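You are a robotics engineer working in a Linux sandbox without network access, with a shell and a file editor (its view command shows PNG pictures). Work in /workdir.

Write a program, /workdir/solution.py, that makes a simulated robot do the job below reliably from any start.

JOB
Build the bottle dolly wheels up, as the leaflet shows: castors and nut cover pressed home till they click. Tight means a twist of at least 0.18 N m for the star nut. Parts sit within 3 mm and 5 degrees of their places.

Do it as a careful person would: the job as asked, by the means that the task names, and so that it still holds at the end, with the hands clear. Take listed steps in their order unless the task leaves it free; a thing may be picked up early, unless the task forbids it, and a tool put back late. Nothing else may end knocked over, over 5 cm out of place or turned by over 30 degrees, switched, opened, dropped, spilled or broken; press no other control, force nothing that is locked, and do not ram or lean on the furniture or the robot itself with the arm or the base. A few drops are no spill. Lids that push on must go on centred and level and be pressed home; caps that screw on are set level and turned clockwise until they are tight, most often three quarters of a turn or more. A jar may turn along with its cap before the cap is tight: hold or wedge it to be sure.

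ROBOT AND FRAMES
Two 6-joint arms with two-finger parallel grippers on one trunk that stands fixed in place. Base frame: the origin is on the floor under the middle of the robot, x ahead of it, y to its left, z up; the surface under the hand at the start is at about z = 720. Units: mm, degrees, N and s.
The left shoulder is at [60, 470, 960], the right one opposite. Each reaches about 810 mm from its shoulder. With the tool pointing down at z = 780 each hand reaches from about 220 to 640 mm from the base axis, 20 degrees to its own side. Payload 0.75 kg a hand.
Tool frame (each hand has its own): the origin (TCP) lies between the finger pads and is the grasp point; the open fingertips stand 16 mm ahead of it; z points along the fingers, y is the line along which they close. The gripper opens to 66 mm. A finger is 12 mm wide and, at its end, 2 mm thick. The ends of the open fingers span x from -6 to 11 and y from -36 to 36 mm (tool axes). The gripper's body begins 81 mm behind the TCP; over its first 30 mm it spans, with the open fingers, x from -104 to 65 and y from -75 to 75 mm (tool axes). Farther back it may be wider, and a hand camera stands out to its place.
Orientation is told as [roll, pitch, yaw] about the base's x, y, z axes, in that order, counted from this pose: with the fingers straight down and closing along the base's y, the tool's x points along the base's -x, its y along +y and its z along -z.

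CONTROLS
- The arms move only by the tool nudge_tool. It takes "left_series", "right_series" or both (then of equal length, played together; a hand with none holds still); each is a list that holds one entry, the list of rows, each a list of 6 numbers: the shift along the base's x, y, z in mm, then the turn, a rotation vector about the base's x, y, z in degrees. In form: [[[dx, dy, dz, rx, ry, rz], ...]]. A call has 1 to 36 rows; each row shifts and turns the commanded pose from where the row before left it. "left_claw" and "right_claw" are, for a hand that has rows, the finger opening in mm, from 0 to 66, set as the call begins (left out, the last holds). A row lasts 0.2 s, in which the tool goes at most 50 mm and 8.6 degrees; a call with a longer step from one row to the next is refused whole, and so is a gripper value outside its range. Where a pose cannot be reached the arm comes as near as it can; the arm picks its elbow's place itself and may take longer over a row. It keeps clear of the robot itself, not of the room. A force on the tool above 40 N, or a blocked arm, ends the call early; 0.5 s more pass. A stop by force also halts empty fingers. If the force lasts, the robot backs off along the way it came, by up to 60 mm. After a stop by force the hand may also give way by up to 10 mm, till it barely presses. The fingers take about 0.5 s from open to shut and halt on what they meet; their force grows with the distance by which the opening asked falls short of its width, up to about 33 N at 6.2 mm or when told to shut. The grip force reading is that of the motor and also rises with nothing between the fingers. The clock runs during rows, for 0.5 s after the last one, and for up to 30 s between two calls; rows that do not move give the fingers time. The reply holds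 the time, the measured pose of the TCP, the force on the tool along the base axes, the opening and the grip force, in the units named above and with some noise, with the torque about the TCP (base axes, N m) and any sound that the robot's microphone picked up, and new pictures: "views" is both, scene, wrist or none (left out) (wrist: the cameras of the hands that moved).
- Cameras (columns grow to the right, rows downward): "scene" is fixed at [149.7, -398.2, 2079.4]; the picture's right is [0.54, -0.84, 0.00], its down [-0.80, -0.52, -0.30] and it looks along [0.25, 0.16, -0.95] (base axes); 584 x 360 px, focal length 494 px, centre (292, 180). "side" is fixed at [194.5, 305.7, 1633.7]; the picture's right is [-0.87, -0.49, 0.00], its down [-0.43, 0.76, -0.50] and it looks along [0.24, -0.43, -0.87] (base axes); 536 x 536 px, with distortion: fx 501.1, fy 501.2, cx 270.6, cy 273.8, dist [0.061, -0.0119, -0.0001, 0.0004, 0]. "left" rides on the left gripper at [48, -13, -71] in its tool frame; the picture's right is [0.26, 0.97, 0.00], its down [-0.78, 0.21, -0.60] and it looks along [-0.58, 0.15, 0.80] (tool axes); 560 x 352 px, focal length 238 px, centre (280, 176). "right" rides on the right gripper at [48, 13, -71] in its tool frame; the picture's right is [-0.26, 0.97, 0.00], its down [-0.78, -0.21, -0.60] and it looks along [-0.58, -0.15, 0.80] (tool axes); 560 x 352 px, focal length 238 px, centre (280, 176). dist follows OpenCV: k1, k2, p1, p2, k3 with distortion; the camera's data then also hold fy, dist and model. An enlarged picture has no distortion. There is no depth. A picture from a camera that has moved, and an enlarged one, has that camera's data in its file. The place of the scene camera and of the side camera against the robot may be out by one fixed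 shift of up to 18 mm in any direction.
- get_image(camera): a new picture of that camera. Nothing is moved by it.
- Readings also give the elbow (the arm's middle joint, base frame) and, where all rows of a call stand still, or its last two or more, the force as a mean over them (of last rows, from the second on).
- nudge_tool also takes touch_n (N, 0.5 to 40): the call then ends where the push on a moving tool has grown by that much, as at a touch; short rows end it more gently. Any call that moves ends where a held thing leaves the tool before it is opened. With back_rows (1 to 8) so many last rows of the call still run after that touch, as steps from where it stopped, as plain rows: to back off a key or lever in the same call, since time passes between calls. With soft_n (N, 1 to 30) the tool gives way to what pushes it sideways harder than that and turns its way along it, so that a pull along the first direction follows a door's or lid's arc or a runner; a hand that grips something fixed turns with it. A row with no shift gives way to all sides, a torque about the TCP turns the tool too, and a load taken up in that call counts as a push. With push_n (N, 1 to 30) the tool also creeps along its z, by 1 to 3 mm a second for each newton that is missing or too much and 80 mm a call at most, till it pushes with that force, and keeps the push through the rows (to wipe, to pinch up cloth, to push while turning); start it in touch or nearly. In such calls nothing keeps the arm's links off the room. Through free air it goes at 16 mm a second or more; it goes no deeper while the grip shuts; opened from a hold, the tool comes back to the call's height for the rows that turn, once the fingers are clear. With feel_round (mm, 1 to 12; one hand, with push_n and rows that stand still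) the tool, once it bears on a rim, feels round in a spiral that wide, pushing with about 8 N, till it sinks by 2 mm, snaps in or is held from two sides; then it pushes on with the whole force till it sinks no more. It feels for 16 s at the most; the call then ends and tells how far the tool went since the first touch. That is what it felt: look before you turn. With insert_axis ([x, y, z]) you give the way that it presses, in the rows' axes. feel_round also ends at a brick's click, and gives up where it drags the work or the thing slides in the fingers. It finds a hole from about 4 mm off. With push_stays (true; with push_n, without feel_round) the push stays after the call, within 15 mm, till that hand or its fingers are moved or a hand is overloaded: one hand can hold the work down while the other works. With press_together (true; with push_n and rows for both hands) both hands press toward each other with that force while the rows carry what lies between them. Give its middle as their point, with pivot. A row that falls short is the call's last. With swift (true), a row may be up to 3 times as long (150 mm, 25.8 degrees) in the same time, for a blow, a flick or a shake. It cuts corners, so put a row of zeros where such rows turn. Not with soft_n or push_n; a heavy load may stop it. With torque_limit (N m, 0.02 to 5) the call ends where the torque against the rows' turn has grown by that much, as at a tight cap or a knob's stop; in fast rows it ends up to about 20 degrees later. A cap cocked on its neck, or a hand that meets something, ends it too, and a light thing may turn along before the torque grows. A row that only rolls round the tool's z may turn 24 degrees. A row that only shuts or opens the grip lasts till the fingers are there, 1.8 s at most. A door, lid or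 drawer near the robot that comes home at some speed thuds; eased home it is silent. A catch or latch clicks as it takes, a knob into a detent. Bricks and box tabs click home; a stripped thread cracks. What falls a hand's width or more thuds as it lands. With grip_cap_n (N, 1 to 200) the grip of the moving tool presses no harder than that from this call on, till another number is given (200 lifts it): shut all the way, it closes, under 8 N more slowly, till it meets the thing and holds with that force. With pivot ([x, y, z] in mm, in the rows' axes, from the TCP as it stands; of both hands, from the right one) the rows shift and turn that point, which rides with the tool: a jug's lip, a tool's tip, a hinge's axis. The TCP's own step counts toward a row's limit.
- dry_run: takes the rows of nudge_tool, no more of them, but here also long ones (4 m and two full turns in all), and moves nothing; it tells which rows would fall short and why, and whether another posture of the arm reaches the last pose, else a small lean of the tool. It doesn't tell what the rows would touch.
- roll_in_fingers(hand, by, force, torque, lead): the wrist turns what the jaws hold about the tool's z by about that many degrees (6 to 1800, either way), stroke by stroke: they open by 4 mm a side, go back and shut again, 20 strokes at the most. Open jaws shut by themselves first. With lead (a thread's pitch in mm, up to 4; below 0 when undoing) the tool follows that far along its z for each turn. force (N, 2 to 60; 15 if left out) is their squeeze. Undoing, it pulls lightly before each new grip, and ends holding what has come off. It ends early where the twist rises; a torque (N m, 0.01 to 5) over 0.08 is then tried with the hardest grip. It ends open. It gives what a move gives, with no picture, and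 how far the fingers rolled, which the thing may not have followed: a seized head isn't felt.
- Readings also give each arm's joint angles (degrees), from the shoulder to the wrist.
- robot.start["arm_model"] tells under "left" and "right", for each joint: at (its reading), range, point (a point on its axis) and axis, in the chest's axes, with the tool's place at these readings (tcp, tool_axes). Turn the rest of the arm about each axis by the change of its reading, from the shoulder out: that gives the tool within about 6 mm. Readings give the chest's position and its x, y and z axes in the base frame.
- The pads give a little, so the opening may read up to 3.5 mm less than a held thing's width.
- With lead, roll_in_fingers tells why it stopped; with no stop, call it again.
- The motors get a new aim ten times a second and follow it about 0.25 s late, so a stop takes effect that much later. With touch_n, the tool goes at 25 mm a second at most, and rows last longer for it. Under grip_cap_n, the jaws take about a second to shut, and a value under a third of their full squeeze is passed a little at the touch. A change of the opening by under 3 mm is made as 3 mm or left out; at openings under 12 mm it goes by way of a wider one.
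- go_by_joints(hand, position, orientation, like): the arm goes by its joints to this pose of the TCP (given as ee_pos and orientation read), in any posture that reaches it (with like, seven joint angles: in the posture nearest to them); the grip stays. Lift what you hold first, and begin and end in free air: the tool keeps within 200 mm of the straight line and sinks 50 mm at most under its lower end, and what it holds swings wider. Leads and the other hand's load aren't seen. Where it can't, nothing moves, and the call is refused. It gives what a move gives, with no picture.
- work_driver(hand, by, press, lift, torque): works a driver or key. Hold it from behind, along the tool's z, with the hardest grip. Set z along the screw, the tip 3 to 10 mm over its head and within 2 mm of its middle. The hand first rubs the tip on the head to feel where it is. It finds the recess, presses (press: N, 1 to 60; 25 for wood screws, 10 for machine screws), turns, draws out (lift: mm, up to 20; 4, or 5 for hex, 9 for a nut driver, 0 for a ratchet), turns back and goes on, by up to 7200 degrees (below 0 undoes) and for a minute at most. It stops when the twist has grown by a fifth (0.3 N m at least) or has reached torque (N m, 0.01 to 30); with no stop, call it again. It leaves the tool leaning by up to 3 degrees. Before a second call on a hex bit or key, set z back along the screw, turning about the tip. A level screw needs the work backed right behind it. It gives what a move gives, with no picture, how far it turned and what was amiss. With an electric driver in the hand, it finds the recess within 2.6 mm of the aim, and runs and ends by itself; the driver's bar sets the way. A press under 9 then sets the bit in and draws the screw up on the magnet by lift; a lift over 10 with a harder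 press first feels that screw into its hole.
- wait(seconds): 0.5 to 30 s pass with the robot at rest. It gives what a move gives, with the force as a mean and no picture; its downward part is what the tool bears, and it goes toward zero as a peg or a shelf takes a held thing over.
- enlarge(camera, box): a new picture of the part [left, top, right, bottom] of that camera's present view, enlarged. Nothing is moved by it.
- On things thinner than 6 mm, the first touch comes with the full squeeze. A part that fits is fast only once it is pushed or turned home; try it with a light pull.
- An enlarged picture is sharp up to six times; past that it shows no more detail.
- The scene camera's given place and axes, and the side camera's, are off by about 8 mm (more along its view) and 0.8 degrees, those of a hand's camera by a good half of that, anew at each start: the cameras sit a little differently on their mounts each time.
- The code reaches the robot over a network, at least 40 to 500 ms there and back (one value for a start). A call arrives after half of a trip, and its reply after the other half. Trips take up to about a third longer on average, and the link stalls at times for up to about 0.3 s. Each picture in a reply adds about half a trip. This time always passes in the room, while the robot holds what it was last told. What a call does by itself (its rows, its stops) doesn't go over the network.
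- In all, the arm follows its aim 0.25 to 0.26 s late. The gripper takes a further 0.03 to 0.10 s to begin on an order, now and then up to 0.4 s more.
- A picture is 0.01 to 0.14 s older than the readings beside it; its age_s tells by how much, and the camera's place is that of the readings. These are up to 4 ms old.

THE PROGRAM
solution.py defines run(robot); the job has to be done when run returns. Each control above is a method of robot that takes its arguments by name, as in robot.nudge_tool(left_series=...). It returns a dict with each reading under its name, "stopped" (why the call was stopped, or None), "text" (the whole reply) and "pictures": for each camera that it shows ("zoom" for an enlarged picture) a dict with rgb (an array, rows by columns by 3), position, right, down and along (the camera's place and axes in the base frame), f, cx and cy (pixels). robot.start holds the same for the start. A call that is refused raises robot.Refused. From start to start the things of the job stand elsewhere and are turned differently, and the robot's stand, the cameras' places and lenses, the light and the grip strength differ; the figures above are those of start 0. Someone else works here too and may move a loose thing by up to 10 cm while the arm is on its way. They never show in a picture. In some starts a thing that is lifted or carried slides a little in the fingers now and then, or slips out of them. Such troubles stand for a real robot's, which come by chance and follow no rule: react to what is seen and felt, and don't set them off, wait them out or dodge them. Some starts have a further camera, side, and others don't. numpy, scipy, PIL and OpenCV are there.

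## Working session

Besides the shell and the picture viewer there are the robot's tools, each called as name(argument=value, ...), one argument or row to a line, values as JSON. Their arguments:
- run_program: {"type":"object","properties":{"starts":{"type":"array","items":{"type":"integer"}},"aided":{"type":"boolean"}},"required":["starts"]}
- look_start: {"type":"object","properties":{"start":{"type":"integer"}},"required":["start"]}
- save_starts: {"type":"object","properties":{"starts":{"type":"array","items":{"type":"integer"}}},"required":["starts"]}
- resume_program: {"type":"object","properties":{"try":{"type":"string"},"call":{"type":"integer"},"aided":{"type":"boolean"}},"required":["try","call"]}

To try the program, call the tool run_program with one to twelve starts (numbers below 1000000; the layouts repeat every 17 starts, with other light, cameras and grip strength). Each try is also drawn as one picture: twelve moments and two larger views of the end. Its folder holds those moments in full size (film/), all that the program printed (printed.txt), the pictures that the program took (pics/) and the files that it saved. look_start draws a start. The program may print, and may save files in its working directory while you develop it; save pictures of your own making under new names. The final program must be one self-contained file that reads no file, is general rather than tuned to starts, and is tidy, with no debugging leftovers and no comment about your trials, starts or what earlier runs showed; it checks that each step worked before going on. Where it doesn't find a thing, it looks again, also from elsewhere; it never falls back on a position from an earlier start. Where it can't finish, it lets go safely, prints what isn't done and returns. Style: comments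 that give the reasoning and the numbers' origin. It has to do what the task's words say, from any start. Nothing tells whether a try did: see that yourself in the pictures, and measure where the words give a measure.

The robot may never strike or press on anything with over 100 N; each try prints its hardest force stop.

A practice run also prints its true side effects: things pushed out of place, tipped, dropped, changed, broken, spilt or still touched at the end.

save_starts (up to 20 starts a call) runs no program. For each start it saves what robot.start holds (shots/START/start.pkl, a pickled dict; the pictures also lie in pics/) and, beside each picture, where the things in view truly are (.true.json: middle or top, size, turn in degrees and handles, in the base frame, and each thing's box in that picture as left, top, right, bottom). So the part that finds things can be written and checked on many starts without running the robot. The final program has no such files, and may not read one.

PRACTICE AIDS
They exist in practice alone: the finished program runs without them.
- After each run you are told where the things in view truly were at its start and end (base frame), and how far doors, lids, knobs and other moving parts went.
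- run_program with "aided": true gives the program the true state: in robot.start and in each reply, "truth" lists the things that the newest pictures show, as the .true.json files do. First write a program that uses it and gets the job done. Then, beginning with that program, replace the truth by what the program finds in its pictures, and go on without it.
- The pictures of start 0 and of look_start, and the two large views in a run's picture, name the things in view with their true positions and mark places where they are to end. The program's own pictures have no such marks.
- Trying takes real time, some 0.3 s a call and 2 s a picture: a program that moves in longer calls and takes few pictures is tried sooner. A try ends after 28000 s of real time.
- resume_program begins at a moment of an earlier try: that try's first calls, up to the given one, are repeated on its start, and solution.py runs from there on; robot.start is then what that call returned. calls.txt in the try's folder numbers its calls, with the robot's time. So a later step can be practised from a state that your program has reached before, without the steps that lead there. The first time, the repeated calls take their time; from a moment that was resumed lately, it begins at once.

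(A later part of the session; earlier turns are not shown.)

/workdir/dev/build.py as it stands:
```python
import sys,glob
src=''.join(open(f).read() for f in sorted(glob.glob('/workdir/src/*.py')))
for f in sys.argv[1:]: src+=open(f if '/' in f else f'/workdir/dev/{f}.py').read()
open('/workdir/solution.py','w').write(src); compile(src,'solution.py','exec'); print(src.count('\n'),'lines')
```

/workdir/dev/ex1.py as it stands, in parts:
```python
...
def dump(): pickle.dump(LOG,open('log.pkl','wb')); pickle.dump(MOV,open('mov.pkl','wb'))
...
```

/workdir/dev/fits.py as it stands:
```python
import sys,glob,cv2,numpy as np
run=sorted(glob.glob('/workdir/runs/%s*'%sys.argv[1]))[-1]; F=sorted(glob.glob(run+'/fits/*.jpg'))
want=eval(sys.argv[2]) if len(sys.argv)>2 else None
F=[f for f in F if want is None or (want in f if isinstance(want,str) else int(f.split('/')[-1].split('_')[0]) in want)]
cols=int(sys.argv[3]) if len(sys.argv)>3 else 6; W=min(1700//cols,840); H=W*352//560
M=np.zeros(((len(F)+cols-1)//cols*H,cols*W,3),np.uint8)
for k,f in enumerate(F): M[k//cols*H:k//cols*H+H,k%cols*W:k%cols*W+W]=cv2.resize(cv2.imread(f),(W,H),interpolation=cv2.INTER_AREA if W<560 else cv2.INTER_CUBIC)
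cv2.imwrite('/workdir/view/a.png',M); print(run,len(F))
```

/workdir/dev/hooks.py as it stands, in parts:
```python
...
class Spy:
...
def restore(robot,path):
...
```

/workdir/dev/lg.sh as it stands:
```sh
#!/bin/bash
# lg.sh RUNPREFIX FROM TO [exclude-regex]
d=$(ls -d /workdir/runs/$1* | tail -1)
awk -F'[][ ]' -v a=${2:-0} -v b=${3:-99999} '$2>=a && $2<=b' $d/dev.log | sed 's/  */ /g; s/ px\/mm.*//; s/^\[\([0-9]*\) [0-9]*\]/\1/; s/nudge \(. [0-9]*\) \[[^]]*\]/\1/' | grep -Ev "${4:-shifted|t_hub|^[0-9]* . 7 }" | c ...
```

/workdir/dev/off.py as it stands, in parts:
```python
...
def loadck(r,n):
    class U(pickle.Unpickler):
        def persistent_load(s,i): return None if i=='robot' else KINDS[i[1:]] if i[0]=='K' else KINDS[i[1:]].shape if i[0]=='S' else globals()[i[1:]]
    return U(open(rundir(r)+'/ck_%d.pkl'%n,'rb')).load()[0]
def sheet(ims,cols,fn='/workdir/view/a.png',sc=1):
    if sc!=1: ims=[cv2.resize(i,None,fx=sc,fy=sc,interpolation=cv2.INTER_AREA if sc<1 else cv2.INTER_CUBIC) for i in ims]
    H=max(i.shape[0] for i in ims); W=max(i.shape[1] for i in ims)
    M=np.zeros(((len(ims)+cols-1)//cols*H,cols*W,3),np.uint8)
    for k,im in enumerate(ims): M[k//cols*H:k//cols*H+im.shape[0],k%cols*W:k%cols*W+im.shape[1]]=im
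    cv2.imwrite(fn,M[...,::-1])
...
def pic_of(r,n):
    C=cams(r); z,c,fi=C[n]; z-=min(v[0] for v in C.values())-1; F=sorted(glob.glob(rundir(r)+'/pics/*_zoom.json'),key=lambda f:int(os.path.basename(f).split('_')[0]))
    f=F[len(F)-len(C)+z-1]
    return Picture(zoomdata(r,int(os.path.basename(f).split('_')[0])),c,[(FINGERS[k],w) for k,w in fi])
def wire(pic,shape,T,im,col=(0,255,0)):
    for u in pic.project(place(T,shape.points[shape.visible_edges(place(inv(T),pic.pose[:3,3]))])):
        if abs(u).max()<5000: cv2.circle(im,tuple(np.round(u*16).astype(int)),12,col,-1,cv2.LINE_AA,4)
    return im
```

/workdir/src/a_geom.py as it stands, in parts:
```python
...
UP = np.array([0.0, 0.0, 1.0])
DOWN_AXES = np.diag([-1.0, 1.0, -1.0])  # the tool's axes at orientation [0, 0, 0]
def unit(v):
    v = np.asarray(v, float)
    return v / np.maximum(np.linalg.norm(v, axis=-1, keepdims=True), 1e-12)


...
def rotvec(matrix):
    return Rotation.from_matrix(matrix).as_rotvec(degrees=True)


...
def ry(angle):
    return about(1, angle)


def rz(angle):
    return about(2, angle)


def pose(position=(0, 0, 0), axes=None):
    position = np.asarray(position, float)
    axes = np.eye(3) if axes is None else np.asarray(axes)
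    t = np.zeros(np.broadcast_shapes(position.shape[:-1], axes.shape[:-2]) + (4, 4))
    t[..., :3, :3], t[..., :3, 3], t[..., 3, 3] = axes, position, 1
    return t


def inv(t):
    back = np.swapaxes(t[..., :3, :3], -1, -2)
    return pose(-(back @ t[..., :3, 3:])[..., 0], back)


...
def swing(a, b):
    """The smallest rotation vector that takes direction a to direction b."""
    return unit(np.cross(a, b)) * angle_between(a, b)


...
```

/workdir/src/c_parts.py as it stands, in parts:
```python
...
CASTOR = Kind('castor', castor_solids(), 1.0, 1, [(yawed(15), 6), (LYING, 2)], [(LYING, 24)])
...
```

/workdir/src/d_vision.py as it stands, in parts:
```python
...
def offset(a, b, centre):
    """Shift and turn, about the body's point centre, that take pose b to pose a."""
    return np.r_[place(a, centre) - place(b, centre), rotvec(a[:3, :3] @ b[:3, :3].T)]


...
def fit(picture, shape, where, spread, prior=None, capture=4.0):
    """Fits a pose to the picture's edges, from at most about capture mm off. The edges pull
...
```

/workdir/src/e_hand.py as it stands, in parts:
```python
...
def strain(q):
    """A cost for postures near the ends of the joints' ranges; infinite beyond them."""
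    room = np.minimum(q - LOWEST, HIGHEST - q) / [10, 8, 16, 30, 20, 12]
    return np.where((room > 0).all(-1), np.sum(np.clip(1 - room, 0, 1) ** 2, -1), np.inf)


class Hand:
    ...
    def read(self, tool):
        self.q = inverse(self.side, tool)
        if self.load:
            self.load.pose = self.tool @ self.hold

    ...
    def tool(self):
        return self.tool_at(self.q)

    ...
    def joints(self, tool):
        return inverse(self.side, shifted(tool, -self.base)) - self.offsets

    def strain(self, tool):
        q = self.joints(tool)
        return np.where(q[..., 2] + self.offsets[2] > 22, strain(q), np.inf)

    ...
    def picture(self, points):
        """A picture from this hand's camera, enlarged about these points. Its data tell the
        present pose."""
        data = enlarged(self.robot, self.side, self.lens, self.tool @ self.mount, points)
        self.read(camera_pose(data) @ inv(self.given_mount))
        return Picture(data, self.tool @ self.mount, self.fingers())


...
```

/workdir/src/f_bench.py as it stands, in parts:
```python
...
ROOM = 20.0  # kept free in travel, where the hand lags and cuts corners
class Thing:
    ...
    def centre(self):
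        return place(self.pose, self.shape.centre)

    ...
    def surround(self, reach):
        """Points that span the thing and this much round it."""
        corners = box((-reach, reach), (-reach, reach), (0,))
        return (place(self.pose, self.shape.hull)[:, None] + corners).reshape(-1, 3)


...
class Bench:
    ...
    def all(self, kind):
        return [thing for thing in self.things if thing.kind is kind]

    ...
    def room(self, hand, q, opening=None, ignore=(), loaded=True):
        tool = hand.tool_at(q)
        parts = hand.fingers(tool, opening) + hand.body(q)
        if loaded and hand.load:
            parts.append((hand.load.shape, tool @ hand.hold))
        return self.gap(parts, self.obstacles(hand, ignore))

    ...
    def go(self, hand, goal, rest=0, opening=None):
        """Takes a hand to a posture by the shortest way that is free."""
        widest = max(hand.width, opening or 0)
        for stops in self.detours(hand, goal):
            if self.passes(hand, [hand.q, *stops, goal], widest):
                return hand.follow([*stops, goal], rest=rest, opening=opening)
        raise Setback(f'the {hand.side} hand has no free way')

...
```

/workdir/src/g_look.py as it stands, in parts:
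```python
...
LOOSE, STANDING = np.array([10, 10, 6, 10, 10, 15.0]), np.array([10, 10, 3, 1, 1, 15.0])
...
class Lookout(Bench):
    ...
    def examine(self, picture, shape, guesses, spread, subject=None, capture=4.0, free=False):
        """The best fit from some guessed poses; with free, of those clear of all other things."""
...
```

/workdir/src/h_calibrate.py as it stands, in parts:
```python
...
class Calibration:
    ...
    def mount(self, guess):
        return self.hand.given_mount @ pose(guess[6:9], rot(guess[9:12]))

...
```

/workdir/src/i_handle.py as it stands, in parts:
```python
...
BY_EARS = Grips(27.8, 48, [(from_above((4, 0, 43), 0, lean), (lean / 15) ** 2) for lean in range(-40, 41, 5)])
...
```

```bash
cd /workdir; W=200 dev/lg.sh 035 662 999 'shifted|t_hub|^[0-9]* . 7 |wheel|TRUE castor .(385|51|52)'; python3 dev/fits.py 035 castor 6
```

```text
662 efforts [(76, np.float64(0.0)), (149, np.float64(2.21)), (-140, np.float64(1.92)), (-67, np.float64(0.0)), (4, np.float64(inf))]
662 > grasp right
663 r 9 {'right_claw': 66.0} -> [473.8, -348.8, 843.7] F [5.6, 2.7, -1.8] M [0.05, -0.03, -0.07] w 66.0 
664 fit#306 castor e0.81 c0.77 s1.00 [ 457.9 -383.6 763.6] yaw -0.1 tilt 0.2
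666 r 12 {'right_claw': 48.0} -> [457.0, -382.6, 830.0] F [4.3, 1.1, -1.4] M [0.01, 0.06, 0.05] w 47.9 
667 fit#307 castor e0.81 c0.90 s0.97 [ 457.9 -384. 763.5] yaw 0.4 tilt 1.6
669 lined up [ 0.97 1.06 -49.67 0.11 0.19 0.25] step [ 1.24 0.04 -49.66]
670 r 8 -> [457.0, -382.2, 770.3] F [0.1, -1.0, 1.1] M [0.0, 0.06, 0.07] w 47.9 
671 r 1 {'right_claw': 0.0} -> [456.6, -382.3, 769.9] F [-1.8, -1.3, 3.5] M [0.08, -0.03, 0.0] w 26.9 
672 r 8 -> [456.3, -383.0, 809.7] F [0.2, 0.8, -3.3] M [-0.06, -0.05, -0.01] w 26.9 
673 fit#308 castor e0.77 c0.87 s0.77 [ 457.7 -385.9 803.3] yaw 0.5 tilt 3.1
673 STEP fetch 34s cpu 1s
673 CHECKPOINT fetch 673
674 TRUE castor [455.0, -384.0, 795.0] 0.0 0 [765.0, 825.0]
674 > take_aim right castor
675 r 24 -> [282.5, -2.5, 821.3] F [0.8, 0.8, 1.0] M [-0.01, 0.02, -0.04] w 26.9 
676 fit#309 castor e0.63 c0.92 s0.88 [279.2 -3.4 813.3] yaw 159.0 tilt 1.1
677 fit#310 t_dolly e0.96 c0.99 s0.05 [392.7 -85. 753.1] yaw -127.2 tilt 0.0
677 fit#311 t_dolly e0.96 c0.99 s0.05 [392.7 -85. 753.1] yaw -127.2 tilt 0.0
677 mis [15.75 28.05 47.38 1.02 0.4 -3.08]
678 fit#312 dolly e0.00 c0.00 s0.00 [12.2 -0.4 33.2] yaw 0.0 tilt 0.0
678 fit#313 dolly e0.00 c0.00 s0.00 [12.2 -0.4 33.2] yaw 0.0 tilt 0.0
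679 fit#314 dolly e0.18 c0.34 s0.44 [299.5 16.4 756.8] yaw -47.0 tilt 1.1
680 r 3 -> [293.2, 19.1, 818.5] F [-3.6, -6.9, 0.0] M [0.06, -0.02, -0.05] w 26.9 
681 fit#315 castor e0.62 c0.94 s0.87 [289.5 18.2 810.3] yaw 159.0 tilt 1.5
682 fit#316 t_dolly e0.53 c0.93 s0.08 [397.7 -70.2 752.5] yaw -120.1 tilt 0.0
682 fit#317 t_dolly e0.53 c0.93 s0.08 [397.7 -70.2 752.5] yaw -120.1 tilt 0.0
682 mis [25.68 49.88 44.35 1.08 1.03 -3.04]
683 fit#318 dolly e0.00 c0.00 s0.00 [12.2 -0.4 33.2] yaw 0.0 tilt 0.0
683 fit#319 dolly e0.00 c0.00 s0.00 [12.2 -0.4 33.2] yaw 0.0 tilt 0.0
684 fit#320 dolly e0.25 c0.43 s0.28 [339.2 22.5 756.8] yaw 132.9 tilt 2.4
685 r 6 -> [226.7, -104.0, 821.0] F [2.8, 4.4, -3.5] M [-0.02, 0.02, 0.02] w 26.9 
686 fit#321 castor e0.63 c0.94 s0.88 [ 222.4 -105.2 814.1] yaw 158.9 tilt 1.1
687 fit#322 t_dolly e0.81 c0.97 s0.09 [392.7 -84.2 753.4] yaw -127.6 tilt 0.1
687 fit#323 t_arm e0.72 c0.97 s0.56 [317.2 -45.5 733.7] yaw 160.5 tilt 0.1
687 mis [-41.05 -78.6 48.78 0.87 0.69 -1.54]
688 r 3 -> [266.2, -24.3, 816.9] F [-2.2, -5.2, -0.1] M [0.05, 0.03, -0.06] w 26.9 
691 lined up [ 0.07 -1. -3.8 -0.83 0.23 -0.39] step [ 0.09 0.21 -3.73]
692 fit#324 castor e0.65 c0.95 s0.88 [262.5 -26.6 786.4] yaw 161.3 tilt 0.8
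693 fit#325 t_dolly e0.35 c0.89 s0.03 [ 382.7 -102.5 752.7] yaw -136.6 tilt 0.0
693 fit#326 t_dolly e0.35 c0.89 s0.03 [ 382.7 -102.5 752.7] yaw -136.6 tilt 0.0
693 mis [-0.09 0.14 21.17 0.62 -0.52 0.79]
694 r 6 -> [266.5, -23.7, 792.0] F [-3.9, -6.7, 15.8] M [-0.35, 0.06, 0.01] w 26.9 
695 r 5 -> [266.8, -22.7, 801.7] F [-0.8, 0.5, -2.9] M [0.04, -0.04, -0.05] w 26.9 
696 fit#327 castor e0.65 c0.95 s0.87 [263.4 -24.6 794.1] yaw 161.9 tilt 0.9
696 ENTER castor [-0.5 0. ] False [ 0.38 1.76 19.5 1. -0.64 0.77]
699 lined up [ 0.02 -0.69 -3.41 -0.01 0.03 0.35] step [ 0.08 0.19 -3.36]
700 fit#328 castor e0.62 c0.95 s0.87 [262.4 -25.3 786.3] yaw 159.1 tilt 1.2
701 fit#329 t_dolly e0.34 c0.91 s0.03 [ 384.3 -102.1 752.4] yaw -136.4 tilt 0.0
701 fit#330 t_dolly e0.34 c0.91 s0.03 [ 384.3 -102.1 752.4] yaw -136.4 tilt 0.0
701 mis [-1.21 1.38 20.86 0.85 0.87 -1.35]
702 r 8 -> [268.1, -22.5, 798.5] F [-0.1, -1.7, 0.7] M [-0.04, 0.05, 0.03] w 26.9 
704 lined up [-0.32 0.57 -2.97 0.08 -0.09 0.08] step [ 0.07 0.17 -2.98]
705 fit#331 castor e0.62 c0.93 s0.87 [263.2 -27.3 785.7] yaw 160.1 tilt 0.4
706 fit#332 t_dolly e0.31 c0.86 s0.03 [ 380.9 -104.5 752.9] yaw -138.3 tilt 0.0
706 fit#333 t_dolly e0.31 c0.86 s0.03 [ 380.9 -104.5 752.9] yaw -138.3 tilt 0.0
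706 mis [-0.1 -1.08 20.47 -0. 0.43 -0.37]
707 r 6 -> [267.4, -24.6, 792.1] F [-1.2, -4.1, 12.0] M [-0.27, 0.01, 0.01] w 26.9 
708 r 6 -> [267.4, -23.3, 806.1] F [0.3, 0.4, -3.3] M [0.03, -0.05, -0.05] w 26.9 
709 fit#334 castor e0.63 c0.96 s0.87 [264.1 -25. 798.2] yaw 160.5 tilt 0.7
709 ENTER castor [-0.5 0. ] False [ 0.35 0.59 19.42 0.38 0.34 -0.47]
711 lined up [ 0.41 -0.18 -3.95 -0.85 0.24 -0.15] step [ 0.1 0.22 -3.93]
712 fit#335 castor e0.63 c0.94 s0.87 [261.2 -26.8 786.5] yaw 160.2 tilt 1.1
713 fit#336 t_dolly e0.37 c0.88 s0.03 [ 380.4 -107.9 753.3] yaw -139.7 tilt 0.0
713 fit#337 t_dolly e0.37 c0.88 s0.03 [ 380.4 -107.9 753.3] yaw -139.7 tilt 0.0
713 mis [-1.88 0.22 21.2 1.17 0.17 -0.32]
714 r 8 -> [266.8, -25.5, 796.6] F [-1.8, -2.7, 1.5] M [-0.06, 0.01, 0.03] w 26.9 
716 lined up [ 0.06 0.48 -2.14 0.16 -0.15 -0.05] step [ 0.05 0.12 -2.16]
717 fit#338 castor e0.63 c0.93 s0.88 [261.5 -27.4 784.9] yaw 160.4 tilt 0.5
718 fit#339 t_dolly e0.31 c0.90 s0.03 [ 382.9 -102.2 752.8] yaw -136.8 tilt 0.0
718 fit#340 t_dolly e0.31 c0.90 s0.03 [ 382.9 -102.2 752.8] yaw -136.8 tilt 0.0
718 mis [-1.52 -1.38 19.7 -0.4 0.17 -0.05]
719 r 5 -> [265.8, -23.8, 791.8] F [-2.7, -4.1, 13.6] M [-0.3, 0.05, -0.01] w 26.9 
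720 r 6 -> [267.1, -22.9, 806.2] F [1.1, -0.7, -3.4] M [0.06, -0.01, -0.08] w 26.9 
721 fit#341 castor e0.64 c0.96 s0.88 [263.7 -24.6 798.3] yaw 161.5 tilt 1.2
721 ENTER castor [-1. 1.] False [-0.93 1.18 19.23 0.13 0.07 -0.01]
726 lined up [-0.08 -0.87 -2.82 0.46 0.04 0.14] step [ 0.07 0.15 -2.76]
727 fit#342 castor e0.63 c0.95 s0.88 [263.7 -26.3 785.3] yaw 160.0 tilt 0.5
728 fit#343 t_dolly e0.35 c0.87 s0.03 [ 380.1 -105.5 753.1] yaw -139.0 tilt 0.0
728 fit#344 t_dolly e0.35 c0.87 s0.03 [ 380.1 -105.5 753.1] yaw -139.0 tilt 0.0
728 mis [ 0.55 -0.38 20.13 -0.34 0.21 -0.45]
729 r 5 -> [268.2, -22.5, 792.0] F [-0.7, -2.9, 12.9] M [-0.3, 0.01, -0.03] w 26.9 
730 r 6 -> [268.9, -21.9, 804.7] F [-0.2, 0.7, -2.5] M [0.03, -0.01, -0.02] w 26.9 
731 fit#345 castor e0.65 c0.95 s0.87 [265.3 -23.6 797. ] yaw 160.8 tilt 0.7
731 ENTER castor [-1. -1.] False [ 1.55 2.54 19.45 0.39 0.01 -0.41]
731 > take_aim right castor
732 r 4 -> [238.3, -47.9, 822.5] F [2.9, 6.0, -2.1] M [-0.09, -0.02, 0.06] w 26.9 
733 fit#346 castor e0.63 c0.92 s0.88 [234.4 -49.3 815.2] yaw 161.0 tilt 0.7
734 fit#347 t_dolly e0.55 c0.97 s0.07 [ 383.8 -100.6 752.2] yaw -136.0 tilt 0.0
734 fit#348 t_dolly e0.55 c0.97 s0.07 [ 383.8 -100.6 752.2] yaw -136.0 tilt 0.0
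734 mis [-28.86 -22.76 49.97 0.47 0.55 0.53]
735 fit#349 dolly e0.00 c0.00 s0.00 [12.2 -0.4 33.2] yaw 0.0 tilt 0.0
735 fit#350 dolly e0.00 c0.00 s0.00 [12.2 -0.4 33.2] yaw 0.0 tilt 0.0
736 fit#351 dolly e0.18 c0.37 s0.38 [287.2 -35.3 752.8] yaw -26.8 tilt 0.9
737 r 4 -> [283.6, -1.8, 854.4] F [-3.2, -6.0, -0.5] M [0.06, 0.0, -0.09] w 26.9 
738 fit#352 castor e0.61 c0.94 s0.88 [280.2 -2.8 846.3] yaw 160.7 tilt 1.0
739 fit#353 t_dolly e0.55 c0.90 s0.06 [399. -67.8 752.9] yaw -119.7 tilt 0.0
739 fit#354 t_dolly e0.56 c0.90 s0.06 [398.9 -67.9 752.9] yaw -119.7 tilt 0.0
739 mis [16.97 24.2 81.16 0.92 0.45 0.19]
740 fit#355 dolly e0.00 c0.00 s0.00 [12.2 -0.4 33.2] yaw 0.0 tilt 0.0
740 fit#356 dolly e0.00 c0.00 s0.00 [12.2 -0.4 33.2] yaw 0.0 tilt 0.0
741 fit#357 dolly e0.22 c0.41 s0.43 [335.2 29. 753.7] yaw 50.1 tilt 1.5
742 r 6 -> [224.9, -100.6, 820.3] F [2.0, 4.7, -1.8] M [-0.03, 0.03, 0.02] w 26.9 
743 fit#358 castor e0.63 c0.94 s0.88 [ 220.6 -102.1 813.4] yaw 161.0 tilt 0.6
744 fit#359 t_dolly e0.82 c0.97 s0.09 [392.7 -83.9 753.2] yaw -128.1 tilt 0.0
744 fit#360 t_arm e0.72 c0.97 s0.53 [317.6 -44.7 733.4] yaw 160.0 tilt 0.1
744 mis [-43.24 -76.7 48.41 0.41 0.53 0.97]
745 r 3 -> [267.2, -24.5, 816.6] F [-1.9, -4.2, -0.7] M [0.04, 0.02, 0.01] w 26.9 
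748 lined up [-0.26 0.41 -2.25 -0.18 0.12 -0.05] step [ 0.06 0.12 -2.26]
749 fit#361 castor e0.61 c0.94 s0.87 [263.8 -24.8 784.6] yaw 160.3 tilt 0.3
750 fit#362 t_dolly e0.36 c0.90 s0.03 [ 382.3 -102.2 752.8] yaw -137.3 tilt 0.0
750 fit#363 t_dolly e0.36 c0.90 s0.03 [ 382.3 -102.2 752.8] yaw -137.3 tilt 0.0
750 mis [ 0.38 0.44 19.61 0.3 -0.09 0.25]
751 r 5 -> [267.9, -22.3, 792.0] F [-1.2, -4.0, 14.6] M [-0.37, 0.07, 0.02] w 26.9 
752 r 5 -> [268.0, -23.1, 801.5] F [-0.5, -1.9, -3.5] M [0.06, 0.02, 0.02] w 26.9 
753 fit#364 castor e0.65 c0.94 s0.88 [264.4 -24.7 794. ] yaw 160.6 tilt 0.9
753 ENTER castor [1. 0.] False [ 0.89 1.81 19.62 0.68 -0.21 0.16]
756 lined up [-0.48 0.13 -4. 0.06 0.16 0.3 ] step [ 0.1 0.22 -3.98]
757 fit#365 castor e0.65 c0.94 s0.88 [262.9 -27.2 785.7] yaw 159.8 tilt 0.4
758 fit#366 t_dolly e0.31 c0.90 s0.03 [ 382.5 -102.1 753. ] yaw -137.2 tilt 0.0
758 fit#367 t_dolly e0.31 c0.90 s0.03 [ 382.5 -102.1 753. ] yaw -137.2 tilt 0.0
758 mis [-0.51 -2.52 20.67 -0.22 -0.28 -0.2 ]
759 r 6 -> [267.0, -23.4, 792.0] F [-2.8, -5.8, 15.4] M [-0.31, 0.04, -0.02] w 26.9 
760 r 6 -> [268.2, -21.7, 805.0] F [0.2, 0.2, -3.1] M [0.04, 0.0, -0.01] w 26.9 
761 fit#368 castor e0.66 c0.95 s0.88 [264.7 -23.5 797.1] yaw 160.3 tilt 0.5
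761 ENTER castor [-2. 0.] False [ 0.26 0.29 19.83 0.41 -0.45 -0.12]
765 lined up [-0.65 0.22 -1.58 0.27 -0.12 0.09] step [ 0.04 0.09 -1.57]
766 fit#369 castor e0.66 c0.94 s0.88 [262.2 -24.4 784. ] yaw 159.1 tilt 0.2
767 fit#370 t_dolly e0.33 c0.90 s0.03 [ 384.7 -101.6 752.7] yaw -136.6 tilt 0.0
767 fit#371 t_dolly e0.33 c0.90 s0.03 [ 384.7 -101.6 752.7] yaw -136.6 tilt 0.0
767 mis [-1.47 0.52 19.06 0.03 0.16 -0.91]
768 r 5 -> [265.4, -22.0, 784.5] F [0.5, 1.0, 2.0] M [-0.05, 0.09, 0.03] w 26.9 
769 fit#372 castor e0.63 c0.93 s0.88 [261.8 -23.5 776.6] yaw 158.4 tilt 0.6
770 fit#373 t_dolly e0.93 c1.00 s0.03 [395.4 -85.4 753.1] yaw -127.9 tilt 0.0
770 fit#374 t_dolly e0.93 c1.00 s0.03 [395.4 -85.4 753.1] yaw -127.9 tilt 0.0
770 mis [-2.23 1.58 11.66 0.43 0.49 -1.65]
770 ENTER castor [-0.5 2. ] True [-2.23 1.58 11.66 0.43 0.49 -1.65]
771 TRUE dolly hub [403.0, -75.0, 746.0] -144.0 0 [720.0, 771.0]
771 TRUE castor [269.0, -27.0, 768.0] 162.0 4 [737.0, 799.0]
771 CHECKPOINT in 771
772 r 5 -> [265.4, -21.7, 781.5] F [-3.7, -8.0, 17.1] M [-0.36, 0.23, 0.01] w 26.9 
772 [-2.17 2.29 9.04 0.62 0.44 -1.7 ]
773 r 5 -> [265.5, -21.7, 781.5] F [0.5, 3.2, 4.8] M [-0.09, 0.29, -0.12] w 26.9 
773 8 [-2.06 2.41 9.04 0.72 0.42 -0.8 ]
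774 r 3 -> [265.4, -21.9, 781.5] F [-0.2, 0.1, 6.9] M [0.07, 0.05, -0.12] w 26.9 
774 12 [-2.07 2.26 9.04 0.77 0.29 -0.49]
775 r 3 -> [265.3, -21.9, 781.4] F [0.9, 2.7, 9.5] M [-0.02, 0.07, -0.02] w 26.9 
775 16 [-2.17 2.27 8.94 0.77 0.3 -0.39]
776 r 3 -> [265.3, -21.9, 781.3] F [1.9, 3.4, 14.9] M [-0.01, 0.19, -0.02] w 26.9 
776 20 [-2.14 2.34 8.84 0.87 0.26 -0.29]
777 r 3 -> [265.3, -22.0, 781.2] F [0.6, 0.2, 16.9] M [0.15, -0.01, 0.02] w 26.9 
777 24 [-2.17 2.17 8.75 0.78 0.3 -0.29]
778 r 3 -> [265.2, -22.0, 781.1] F [1.0, 1.3, 20.6] M [0.0, 0.11, 0.0] w 26.9 
778 28 [-2.27 2.17 8.65 0.78 0.3 -0.29]
779 TEXT heard: snap
779 r 3 -> [264.9, -25.2, 774.1] F [2.5, 0.7, 17.7] M [0.75, -0.12, 0.06] w 26.9 
779 32 [-3.11 -1.47 1.67 0.27 0.92 -0.72]
780 fit#375 castor e0.68 c0.93 s0.85 [261.3 -27.3 766.7] yaw 160.2 tilt 2.8
781 fit#376 t_dolly e0.98 c1.00 s0.03 [398. -86.7 753. ] yaw -127.0 tilt 0.0
781 fit#377 t_dolly e0.98 c1.00 s0.03 [398. -86.7 753. ] yaw -127.0 tilt 0.0
781 mis [-3.83 -1.5 1.46 1.24 2.5 0.18]
782 TRUE dolly hub [402.0, -75.0, 746.0] -144.0 0 [720.0, 771.0]
782 TRUE castor [269.0, -30.0, 758.0] 162.0 1 [729.0, 788.0]
782 > let_go right
783 r 6 -> [265.1, -25.2, 774.2] F [1.0, 1.2, 0.5] M [0.23, 0.18, 0.0] w 26.9 
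784 r 1 {'right_claw': 42.9} -> [266.4, -23.6, 774.8] F [0.3, 2.0, -1.6] M [-0.06, 0.08, 0.06] w 42.8 
785 > confirm right castor castor
786 fit#378 castor e0.77 c0.93 s1.00 [261.4 -28.2 767.5] yaw 162.2 tilt 2.5
787 fit#379 t_dolly e0.97 c1.00 s0.03 [392.3 -85.1 753. ] yaw -127.2 tilt 0.0
787 fit#380 t_dolly e0.97 c1.00 s0.03 [392.3 -85.1 753. ] yaw -127.2 tilt 0.0
788 fit#381 dolly e0.00 c0.00 s0.00 [12.2 -0.4 33.2] yaw 0.0 tilt 0.0
788 fit#382 dolly e0.00 c0.00 s0.00 [12.2 -0.4 33.2] yaw 0.0 tilt 0.0
789 fit#383 dolly e0.19 c0.41 s0.38 [309.4 -24.6 758.9] yaw 42.0 tilt 1.3
791 fit#384 castor e0.81 c0.84 s1.00 [261.7 -28.4 766.9] yaw 162.0 tilt 0.9
792 fit#385 t_dolly e0.48 c0.94 s0.04 [400.6 -65.4 753.4] yaw -116.7 tilt 0.0
792 fit#386 t_dolly e0.45 c0.96 s0.04 [399.7 -67.9 753. ] yaw -117.7 tilt 0.0
793 fit#387 dolly e0.00 c0.00 s0.00 [12.2 -0.4 33.2] yaw 0.0 tilt 0.0
793 fit#388 dolly e0.00 c0.00 s0.00 [12.2 -0.4 33.2] yaw 0.0 tilt 0.0
794 fit#389 dolly e0.19 c0.46 s0.44 [ 311.1 -173.9 749.9] yaw -116.7 tilt 0.7
794 SETBACK lost track of the castor
794 gave up lost track of the castorTraceback (most recent call last):
  File "/workdir/dev/fits.py", line 3, in <module>
    want=eval(sys.argv[2]) if len(sys.argv)>2 else None
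         ~~~~^^^^^^^^^^^^^
  File "<string>", line 1, in <module>
NameError: name 'castor' is not defined
```

View /workdir/view/a.png

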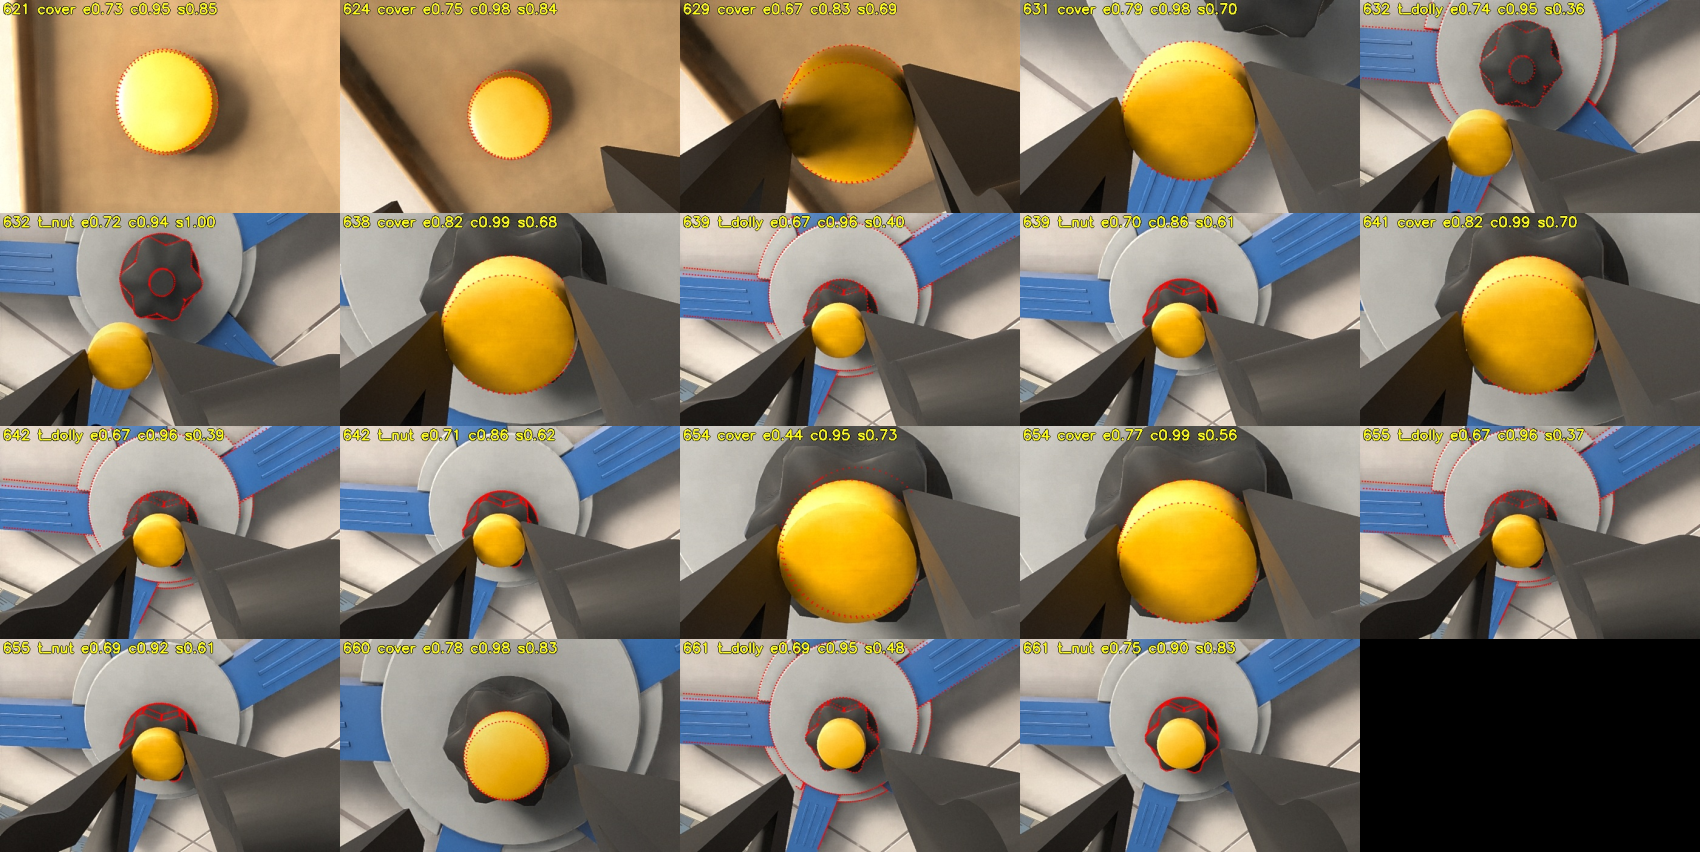

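```bash
cd /workdir; python3 dev/fits.py 035 '[307,308,309,310,316,322,324,325,372,373,378,385]' 4
```

```text
/workdir/runs/035_start6 12
```

View /workdir/view/a.png

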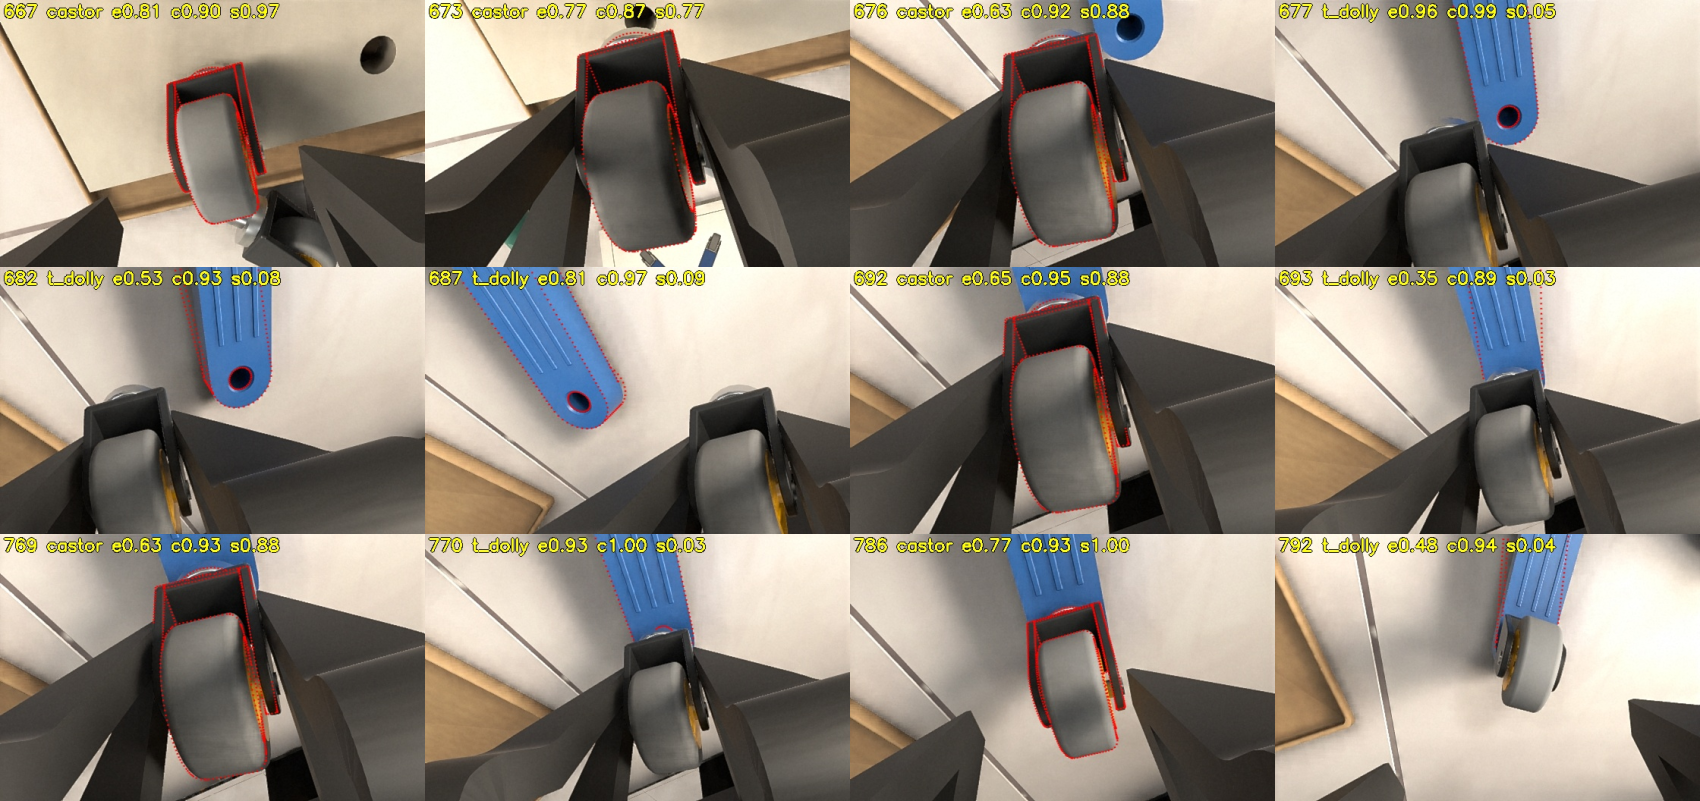

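```bash
cd /workdir; cat > dev/t12.py <<'E'
exec(open('/workdir/dev/off.py').read())
b=loadck('035_start6',673); h=b.right; c=h.load
print(offset(h.hold,inv(BY_EARS.tools[8]),np.array([4,0,43.])), h.mount[:3,3], rotvec(inv(h.given_mount)[:3,:3]@h.mount[:3,:3]), h.offsets)
ims=[]
for n in (673,692):
    p=pic_of('035_start6',n); tool=p.pose@inv(h.mount)
    T=tool@h.hold
    s=fit(p,c.shape,T,(3,3,3,4,4,4)); print(n,s.edges,offset(inv(tool)@s.pose,inv(BY_EARS.tools[8]),np.array([4,0,43.])))
    ims+= [p.rgb.copy(),wire(p,c.shape,s.pose,p.rgb.copy(),(255,0,0))]
print(p.rgb.shape)
sheet([(255*(i[:,200:680]/255)**0.6).astype(np.uint8) for i in ims],4,sc=1)
E
python3 dev/t12.py
```

```text
[-0.4  -0.48 -0.18  0.57 -1.17 -0.74] [ 47.87  16.1  -72.88] [0.19 0.47 0.14] [-0.35  0.25  0.4   0.05  0.25 -3.52]
673 0.7765510374766942 [-0.4  -0.47 -0.19  0.56 -1.19 -0.72]
692 0.6589842034162461 [-0.5  -0.87 -0.04  1.53 -1.64  1.58]
(352, 560, 3)
```

View /workdir/view/a.png

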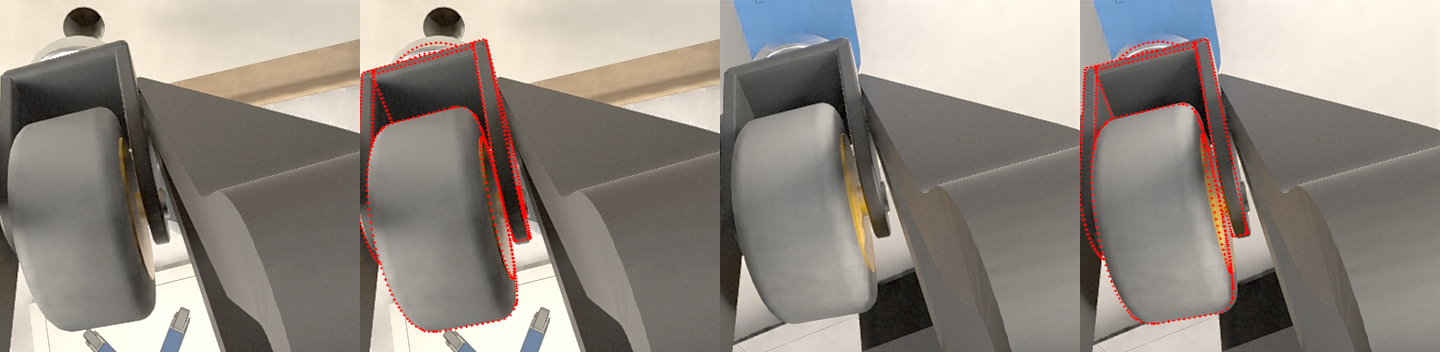

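```bash
cd /workdir; cat > dev/t12.py <<'E'
exec(open('/workdir/dev/off.py').read())
b=loadck('035_start6',673); h=b.right; c=h.load
tv=lambda T:swing(UP,T[:3,2]*np.sign(T[2,2]))[:2]
for n,T in ((664,pose([449.4,-383.6,727.5])),(667,pose([449.4,-383.6,727.5])),(673,None),(692,None),(769,None),(780,None),(786,pose([269.5,-30.8,731],rz(162))),(791,pose([269.5,-30.8,731],rz(162)))):
    p=pic_of('035_start6',n); tool=p.pose@inv(h.mount)
    T=tool@h.hold if T is None else T
    s=fit(p,c.shape,T,(3,3,3,4,4,4)); print(n,'e%.2f'%s.edges,'tool tilt',tv(tool),'castor tilt',tv(s.pose),'tip',s.pose[:3,3],'q',h.joints(tool).round(0), 'sd',np.sqrt(np.diag(np.linalg.inv(s.information))))
E
python3 dev/t12.py; grep -E "TRUE castor" runs/035_start6/dev.log | grep -v wheel | grep -E "\[(45|26)"; grep " cal " runs/024_start6/dev.log; grep -E "fit#.* hub" runs/024_start6/dev.log | head -20 | cut -c1-120
```

```text
664 e0.81 tool tilt [-22.73   6.41] castor tilt [0.18 0.08] tip [ 449.31 -383.46  727.47] q [ 25.  33.  87. -18.  76. -40.] sd [0.05 0.05 0.26 0.13 0.21 0.16]
667 e0.81 tool tilt [ 0.02 -0.06] castor tilt [ 0.06 -1.77] tip [ 450.56 -384.07  727.23] q [ 13.  22. 106.  -0.  51.  16.] sd [0.08 0.06 0.24 0.14 0.23 0.18]
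673 e0.78 tool tilt [-0.29 -1.76] castor tilt [-0.84 -2.95] tip [ 451.06 -386.49  766.88] q [ 13.  24. 109.  -1.  45.  17.] sd [0.06 0.04 0.09 0.1  0.21 0.12]
692 e0.66 tool tilt [-1.49 -1.72] castor tilt [ 0.46 -0.63] tip [270.98 -29.08 750.47] q [ 66.  39.  83.  -3.  57. -92.] sd [0.05 0.05 0.1  0.14 0.2  0.15]
769 e0.63 tool tilt [-2.03 -0.95] castor tilt [0.28 0.38] tip [269.47 -26.47 740.56] q [ 66.  41.  81.  -2.  58. -90.] sd [0.05 0.05 0.11 0.15 0.2  0.15]
780 e0.68 tool tilt [-2.28 -0.67] castor tilt [1.23 2.58] tip [267.61 -29.4  730.36] q [ 66.  42.  82.  -2.  57. -92.] sd [0.05 0.05 0.1  0.14 0.19 0.16]
786 e0.78 tool tilt [-1.1  -1.46] castor tilt [0.78 2.34] tip [268.06 -30.32 731.14] q [ 66.  37.  81.  -2.  62. -91.] sd [0.07 0.07 0.22 0.16 0.23 0.25]
791 e0.81 tool tilt [-10.7  -15.15] castor tilt [0.18 0.82] tip [269.28 -30.88 730.82] q [  77.   38.   70.  -18.   79. -109.] sd [0.08 0.07 0.32 0.15 0.28 0.18]
[674 963] TRUE castor [455.0, -384.0, 795.0] 0.0 0 [765.0, 825.0]
[771 1082] TRUE castor [269.0, -27.0, 768.0] 162.0 4 [737.0, 799.0]
[782 1094] TRUE castor [269.0, -30.0, 758.0] 162.0 1 [729.0, 788.0]
[23 47] cal [  0.05   0.25   0.4    0.05   0.25  -3.52   3.35   0.61  -1.9    0.19   0.47   0.14 388.27 -64.32 716.67  25.92] sd [ 2.44  0.09  0.06  0.03  0.04  0.5   0.53  0.36  0.32  0.06  0.29  0.39 17.25 14.01  0.65  2.44] misfit 0.82
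[81 119] cal [ -0.03  -0.    -0.06   2.37  -0.98   2.12   1.19  -0.33   9.48   0.22  -0.09   0.03 402.96 -60.49 720.94  26.39] sd [ 2.46  0.1   0.07  0.03  0.05  0.5   0.48  0.32  0.36  0.05  0.3   0.39 22.73 14.7   0.75  2.45] misfit 0.69
[4 7] fit#1 hub e0.74 c0.90 s1.00 [398.5 -57.7 745.3] yaw 25.5 tilt 0.0 px/mm 1.8
[6 13] fit#2 hub e0.77 c0.85 s0.96 [387.2 -64.  745.2] yaw 22.6 tilt 0.9 px/mm 2.0
[9 23] fit#3 hub e0.73 c0.85 s0.99 [387.4 -49.1 746.8] yaw 24.0 tilt 3.7 px/mm 2.0
[11 28] fit#4 hub e0.71 c0.92 s0.88 [386.8 -67.7 743.9] yaw 25.7 tilt 0.3 px/mm 2.2
[13 34] fit#5 hub e0.72 c0.72 s0.98 [388.5 -64.6 744.1] yaw 25.9 tilt 0.6 px/mm 2.4
[15 37] fit#6 hub e0.73 c0.69 s0.91 [388.8 -64.7 742.6] yaw 25.8 tilt 0.4 px/mm 2.8
[17 39] fit#7 hub e0.73 c0.76 s0.89 [388.8 -64.8 741.4] yaw 25.7 tilt 0.3 px/mm 2.6
[19 43] fit#8 hub e0.75 c0.80 s0.96 [388.6 -64.5 742.2] yaw 25.9 tilt 0.5 px/mm 2.3
[21 45] fit#9 hub e0.76 c0.84 s0.98 [388.7 -64.7 742.3] yaw 25.9 tilt 0.1 px/mm 2.3
[23 47] fit#10 hub e0.76 c0.76 s0.98 [387.8 -64.4 742.3] yaw 25.9 tilt 0.2 px/mm 2.3
[26 55] fit#11 hub e0.73 c0.89 s1.00 [398.5 -57.7 745.3] yaw 25.5 tilt 0.0 px/mm 1.8
[63 55] fit#57 hub e0.73 c0.89 s1.00 [391.1 -66.7 745.3] yaw 25.5 tilt 0.0 px/mm 1.8
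[65 87] fit#58 hub e0.77 c0.58 s0.92 [392.9 -67.9 763.9] yaw 28.0 tilt 3.0 px/mm 2.1
[67 94] fit#59 hub e0.76 c0.68 s0.96 [395.9 -64.7 738.9] yaw 26.1 tilt 1.1 px/mm 1.9
[69 97] fit#60 hub e0.76 c0.65 s0.89 [410.9 -59.9 744.6] yaw 26.9 tilt 0.2 px/mm 2.1
[71 103] fit#61 hub e0.74 c0.53 s0.97 [403.2 -60.8 746.5] yaw 26.6 tilt 0.5 px/mm 2.4
[73 105] fit#62 hub e0.72 c0.64 s0.98 [402.9 -60.1 746.8] yaw 26.4 tilt 0.2 px/mm 2.3
[75 109] fit#63 hub e0.71 c0.53 s0.83 [403.  -59.9 747.3] yaw 26.3 tilt 0.2 px/mm 3.0
[77 113] fit#64 hub e0.68 c0.71 s0.93 [402.7 -60.3 746.8] yaw 26.3 tilt 0.3 px/mm 2.6
[79 115] fit#65 hub e0.69 c0.67 s0.96 [402.5 -60.3 746.2] yaw 26.4 tilt 0.1 px/mm 2.6
```

```bash
cd /workdir; cat > dev/m9.py <<'E'

def run(robot):
    robot=Spy(robot); b=restore(robot,'/workdir/runs/034_start6/ck_662.pkl'); h=b.right
    cs=b.all(CASTOR); out=[]
    up=min(cs,key=lambda c:np.linalg.norm(c.centre[:2]-[385,-352]))
    for c,n in [(up,12)]+[(c,4) for c in cs if c.tilt>40]:
        axes=np.array([rz(y)@ry(l)@DOWN_AXES for y in range(-180,180,15) for l in (-50,-35,-20,0,20,35)])
        tools=pose(c.centre-75*axes[:,:,2],axes); ok=[t for t in tools[h.strain(tools)<2] if b.room(h,h.joints(t),66)>=ROOM]
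        eyes=unit(np.array([(t@h.mount)[:3,3]-c.centre for t in ok])); pick=[int(np.argmin(eyes[:,2]))]
        while len(pick)<n: pick.append(int(np.argmin((eyes@eyes[pick].T).max(1))))
        for k in sorted(pick,key=lambda k:h.joints(ok[k])[5]):
            try: b.go(h,h.joints(ok[k]),2,66)
            except Setback: continue
            p=h.picture(c.surround(4)); s=b.examine(p,c.shape,[c.pose],LOOSE,c); out.append((_S['n'],c is up,s.pose,s.edges))
    pickle.dump(out,open('views.pkl','wb'))
E
python3 dev/build.py hooks m9
```

```text
2069 lines
```

resume_program(
  try="034_start6",
  call=662,
  aided=true,
)

```text
start 6: the program ran to its end; ended at 1030 s after 41 calls; force stops 0; side effects: none; picture: runs/036_start6/film.png
truly, at the start (base frame, mm): dolly hub middle [393.0, -65.0, 745.0], turned 80.0 degrees; dolly arm middle [250.0, 179.0, 736.0], turned -76.0 degrees; dolly arm middle [304.0, 193.0, 736.0], turned -76.0 degrees; dolly arm middle [359.0, 207.0, 736.0], turned -76.0 degrees; dolly arm middle [413.0, 220.0, 736.0], turned -76.0 degrees; dolly arm middle [467.0, 234.0, 736.0], turned -76.0 degrees; clamp plate middle [277.0, -301.0, 731.0], turned -48.0 degrees; star nut middle [238.0, -412.0, 734.0], turned -90.0 degrees; nut cover middle [308.0, -412.0, 729.0], turned -90.0 degrees; castor middle [385.0, -290.0, 755.0], turned 0.0 degrees; castor middle [385.0, -352.0, 755.0], turned 0.0 degrees; castor middle [519.0, -270.0, 741.0], turned 50.0 degrees; castor middle [521.0, -376.0, 738.0], turned -36.0 degrees; castor middle [455.0, -383.0, 755.0], turned 0.0 degrees; second castor wheel middle [393.0, -352.0, 778.0], turned to -0.0 degrees (shut 0.0, open 360.0); first castor wheel middle [393.0, -290.0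, 778.0], turned to 0.0 degrees (shut 0.0, open 360.0)
truly, at the end (base frame, mm): dolly hub middle [403.0, -75.0, 745.0], turned -144.0 degrees; dolly arm middle [319.0, -47.0, 733.0], turned 161.0 degrees; dolly arm middle [404.0, 14.0, 733.0], turned 89.0 degrees; dolly arm middle [455.0, -146.0, 733.0], turned -53.0 degrees; dolly arm middle [487.0, -47.0, 733.0], turned 19.0 degrees; dolly arm middle [351.0, -147.0, 733.0], turned -126.0 degrees; clamp plate middle [403.0, -75.0, 754.0], turned -14.0 degrees; star nut middle [403.0, -75.0, 772.0], turned 95.0 degrees; nut cover middle [403.0, -75.0, 783.0], turned -19.0 degrees; castor middle [385.0, -289.0, 755.0], turned 0.0 degrees; castor middle [385.0, -351.0, 755.0], turned 0.0 degrees; castor middle [519.0, -270.0, 741.0], turned 50.0 degrees; castor middle [521.0, -376.0, 738.0], turned -36.0 degrees; castor middle [455.0, -382.0, 755.0], turned 0.0 degrees; fourth castor wheel middle [540.0, -362.0, 736.0], turned to -37.4 degrees (shut 0.0, open 360.0); third castor wheel middle [539.0, -257.0, 739.0], turned to -18.4 degrees (shut 0.0, open 360.0)
truly, parts that move: second castor wheel turns from 0 (shut) to 360 (open) degrees: -0 at the start, -0 to -0 on the way, 0 at the end; first castor wheel turns from 0 (shut) to 360 (open) degrees: 0 at the start, 0 to 0 on the way, 0 at the end; third castor wheel turns from 0 (shut) to 360 (open) degrees: -18.4 at the start, -18.4 to -18.4 on the way, -18.4 at the end; fifth castor wheel turns from 0 (shut) to 360 (open) degrees: 0 at the start, 0 to 0 on the way, 0 at the end; fourth castor wheel turns from 0 (shut) to 360 (open) degrees: -37.4 at the start, -37.4 to -37.4 on the way, -37.4 at the end
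```

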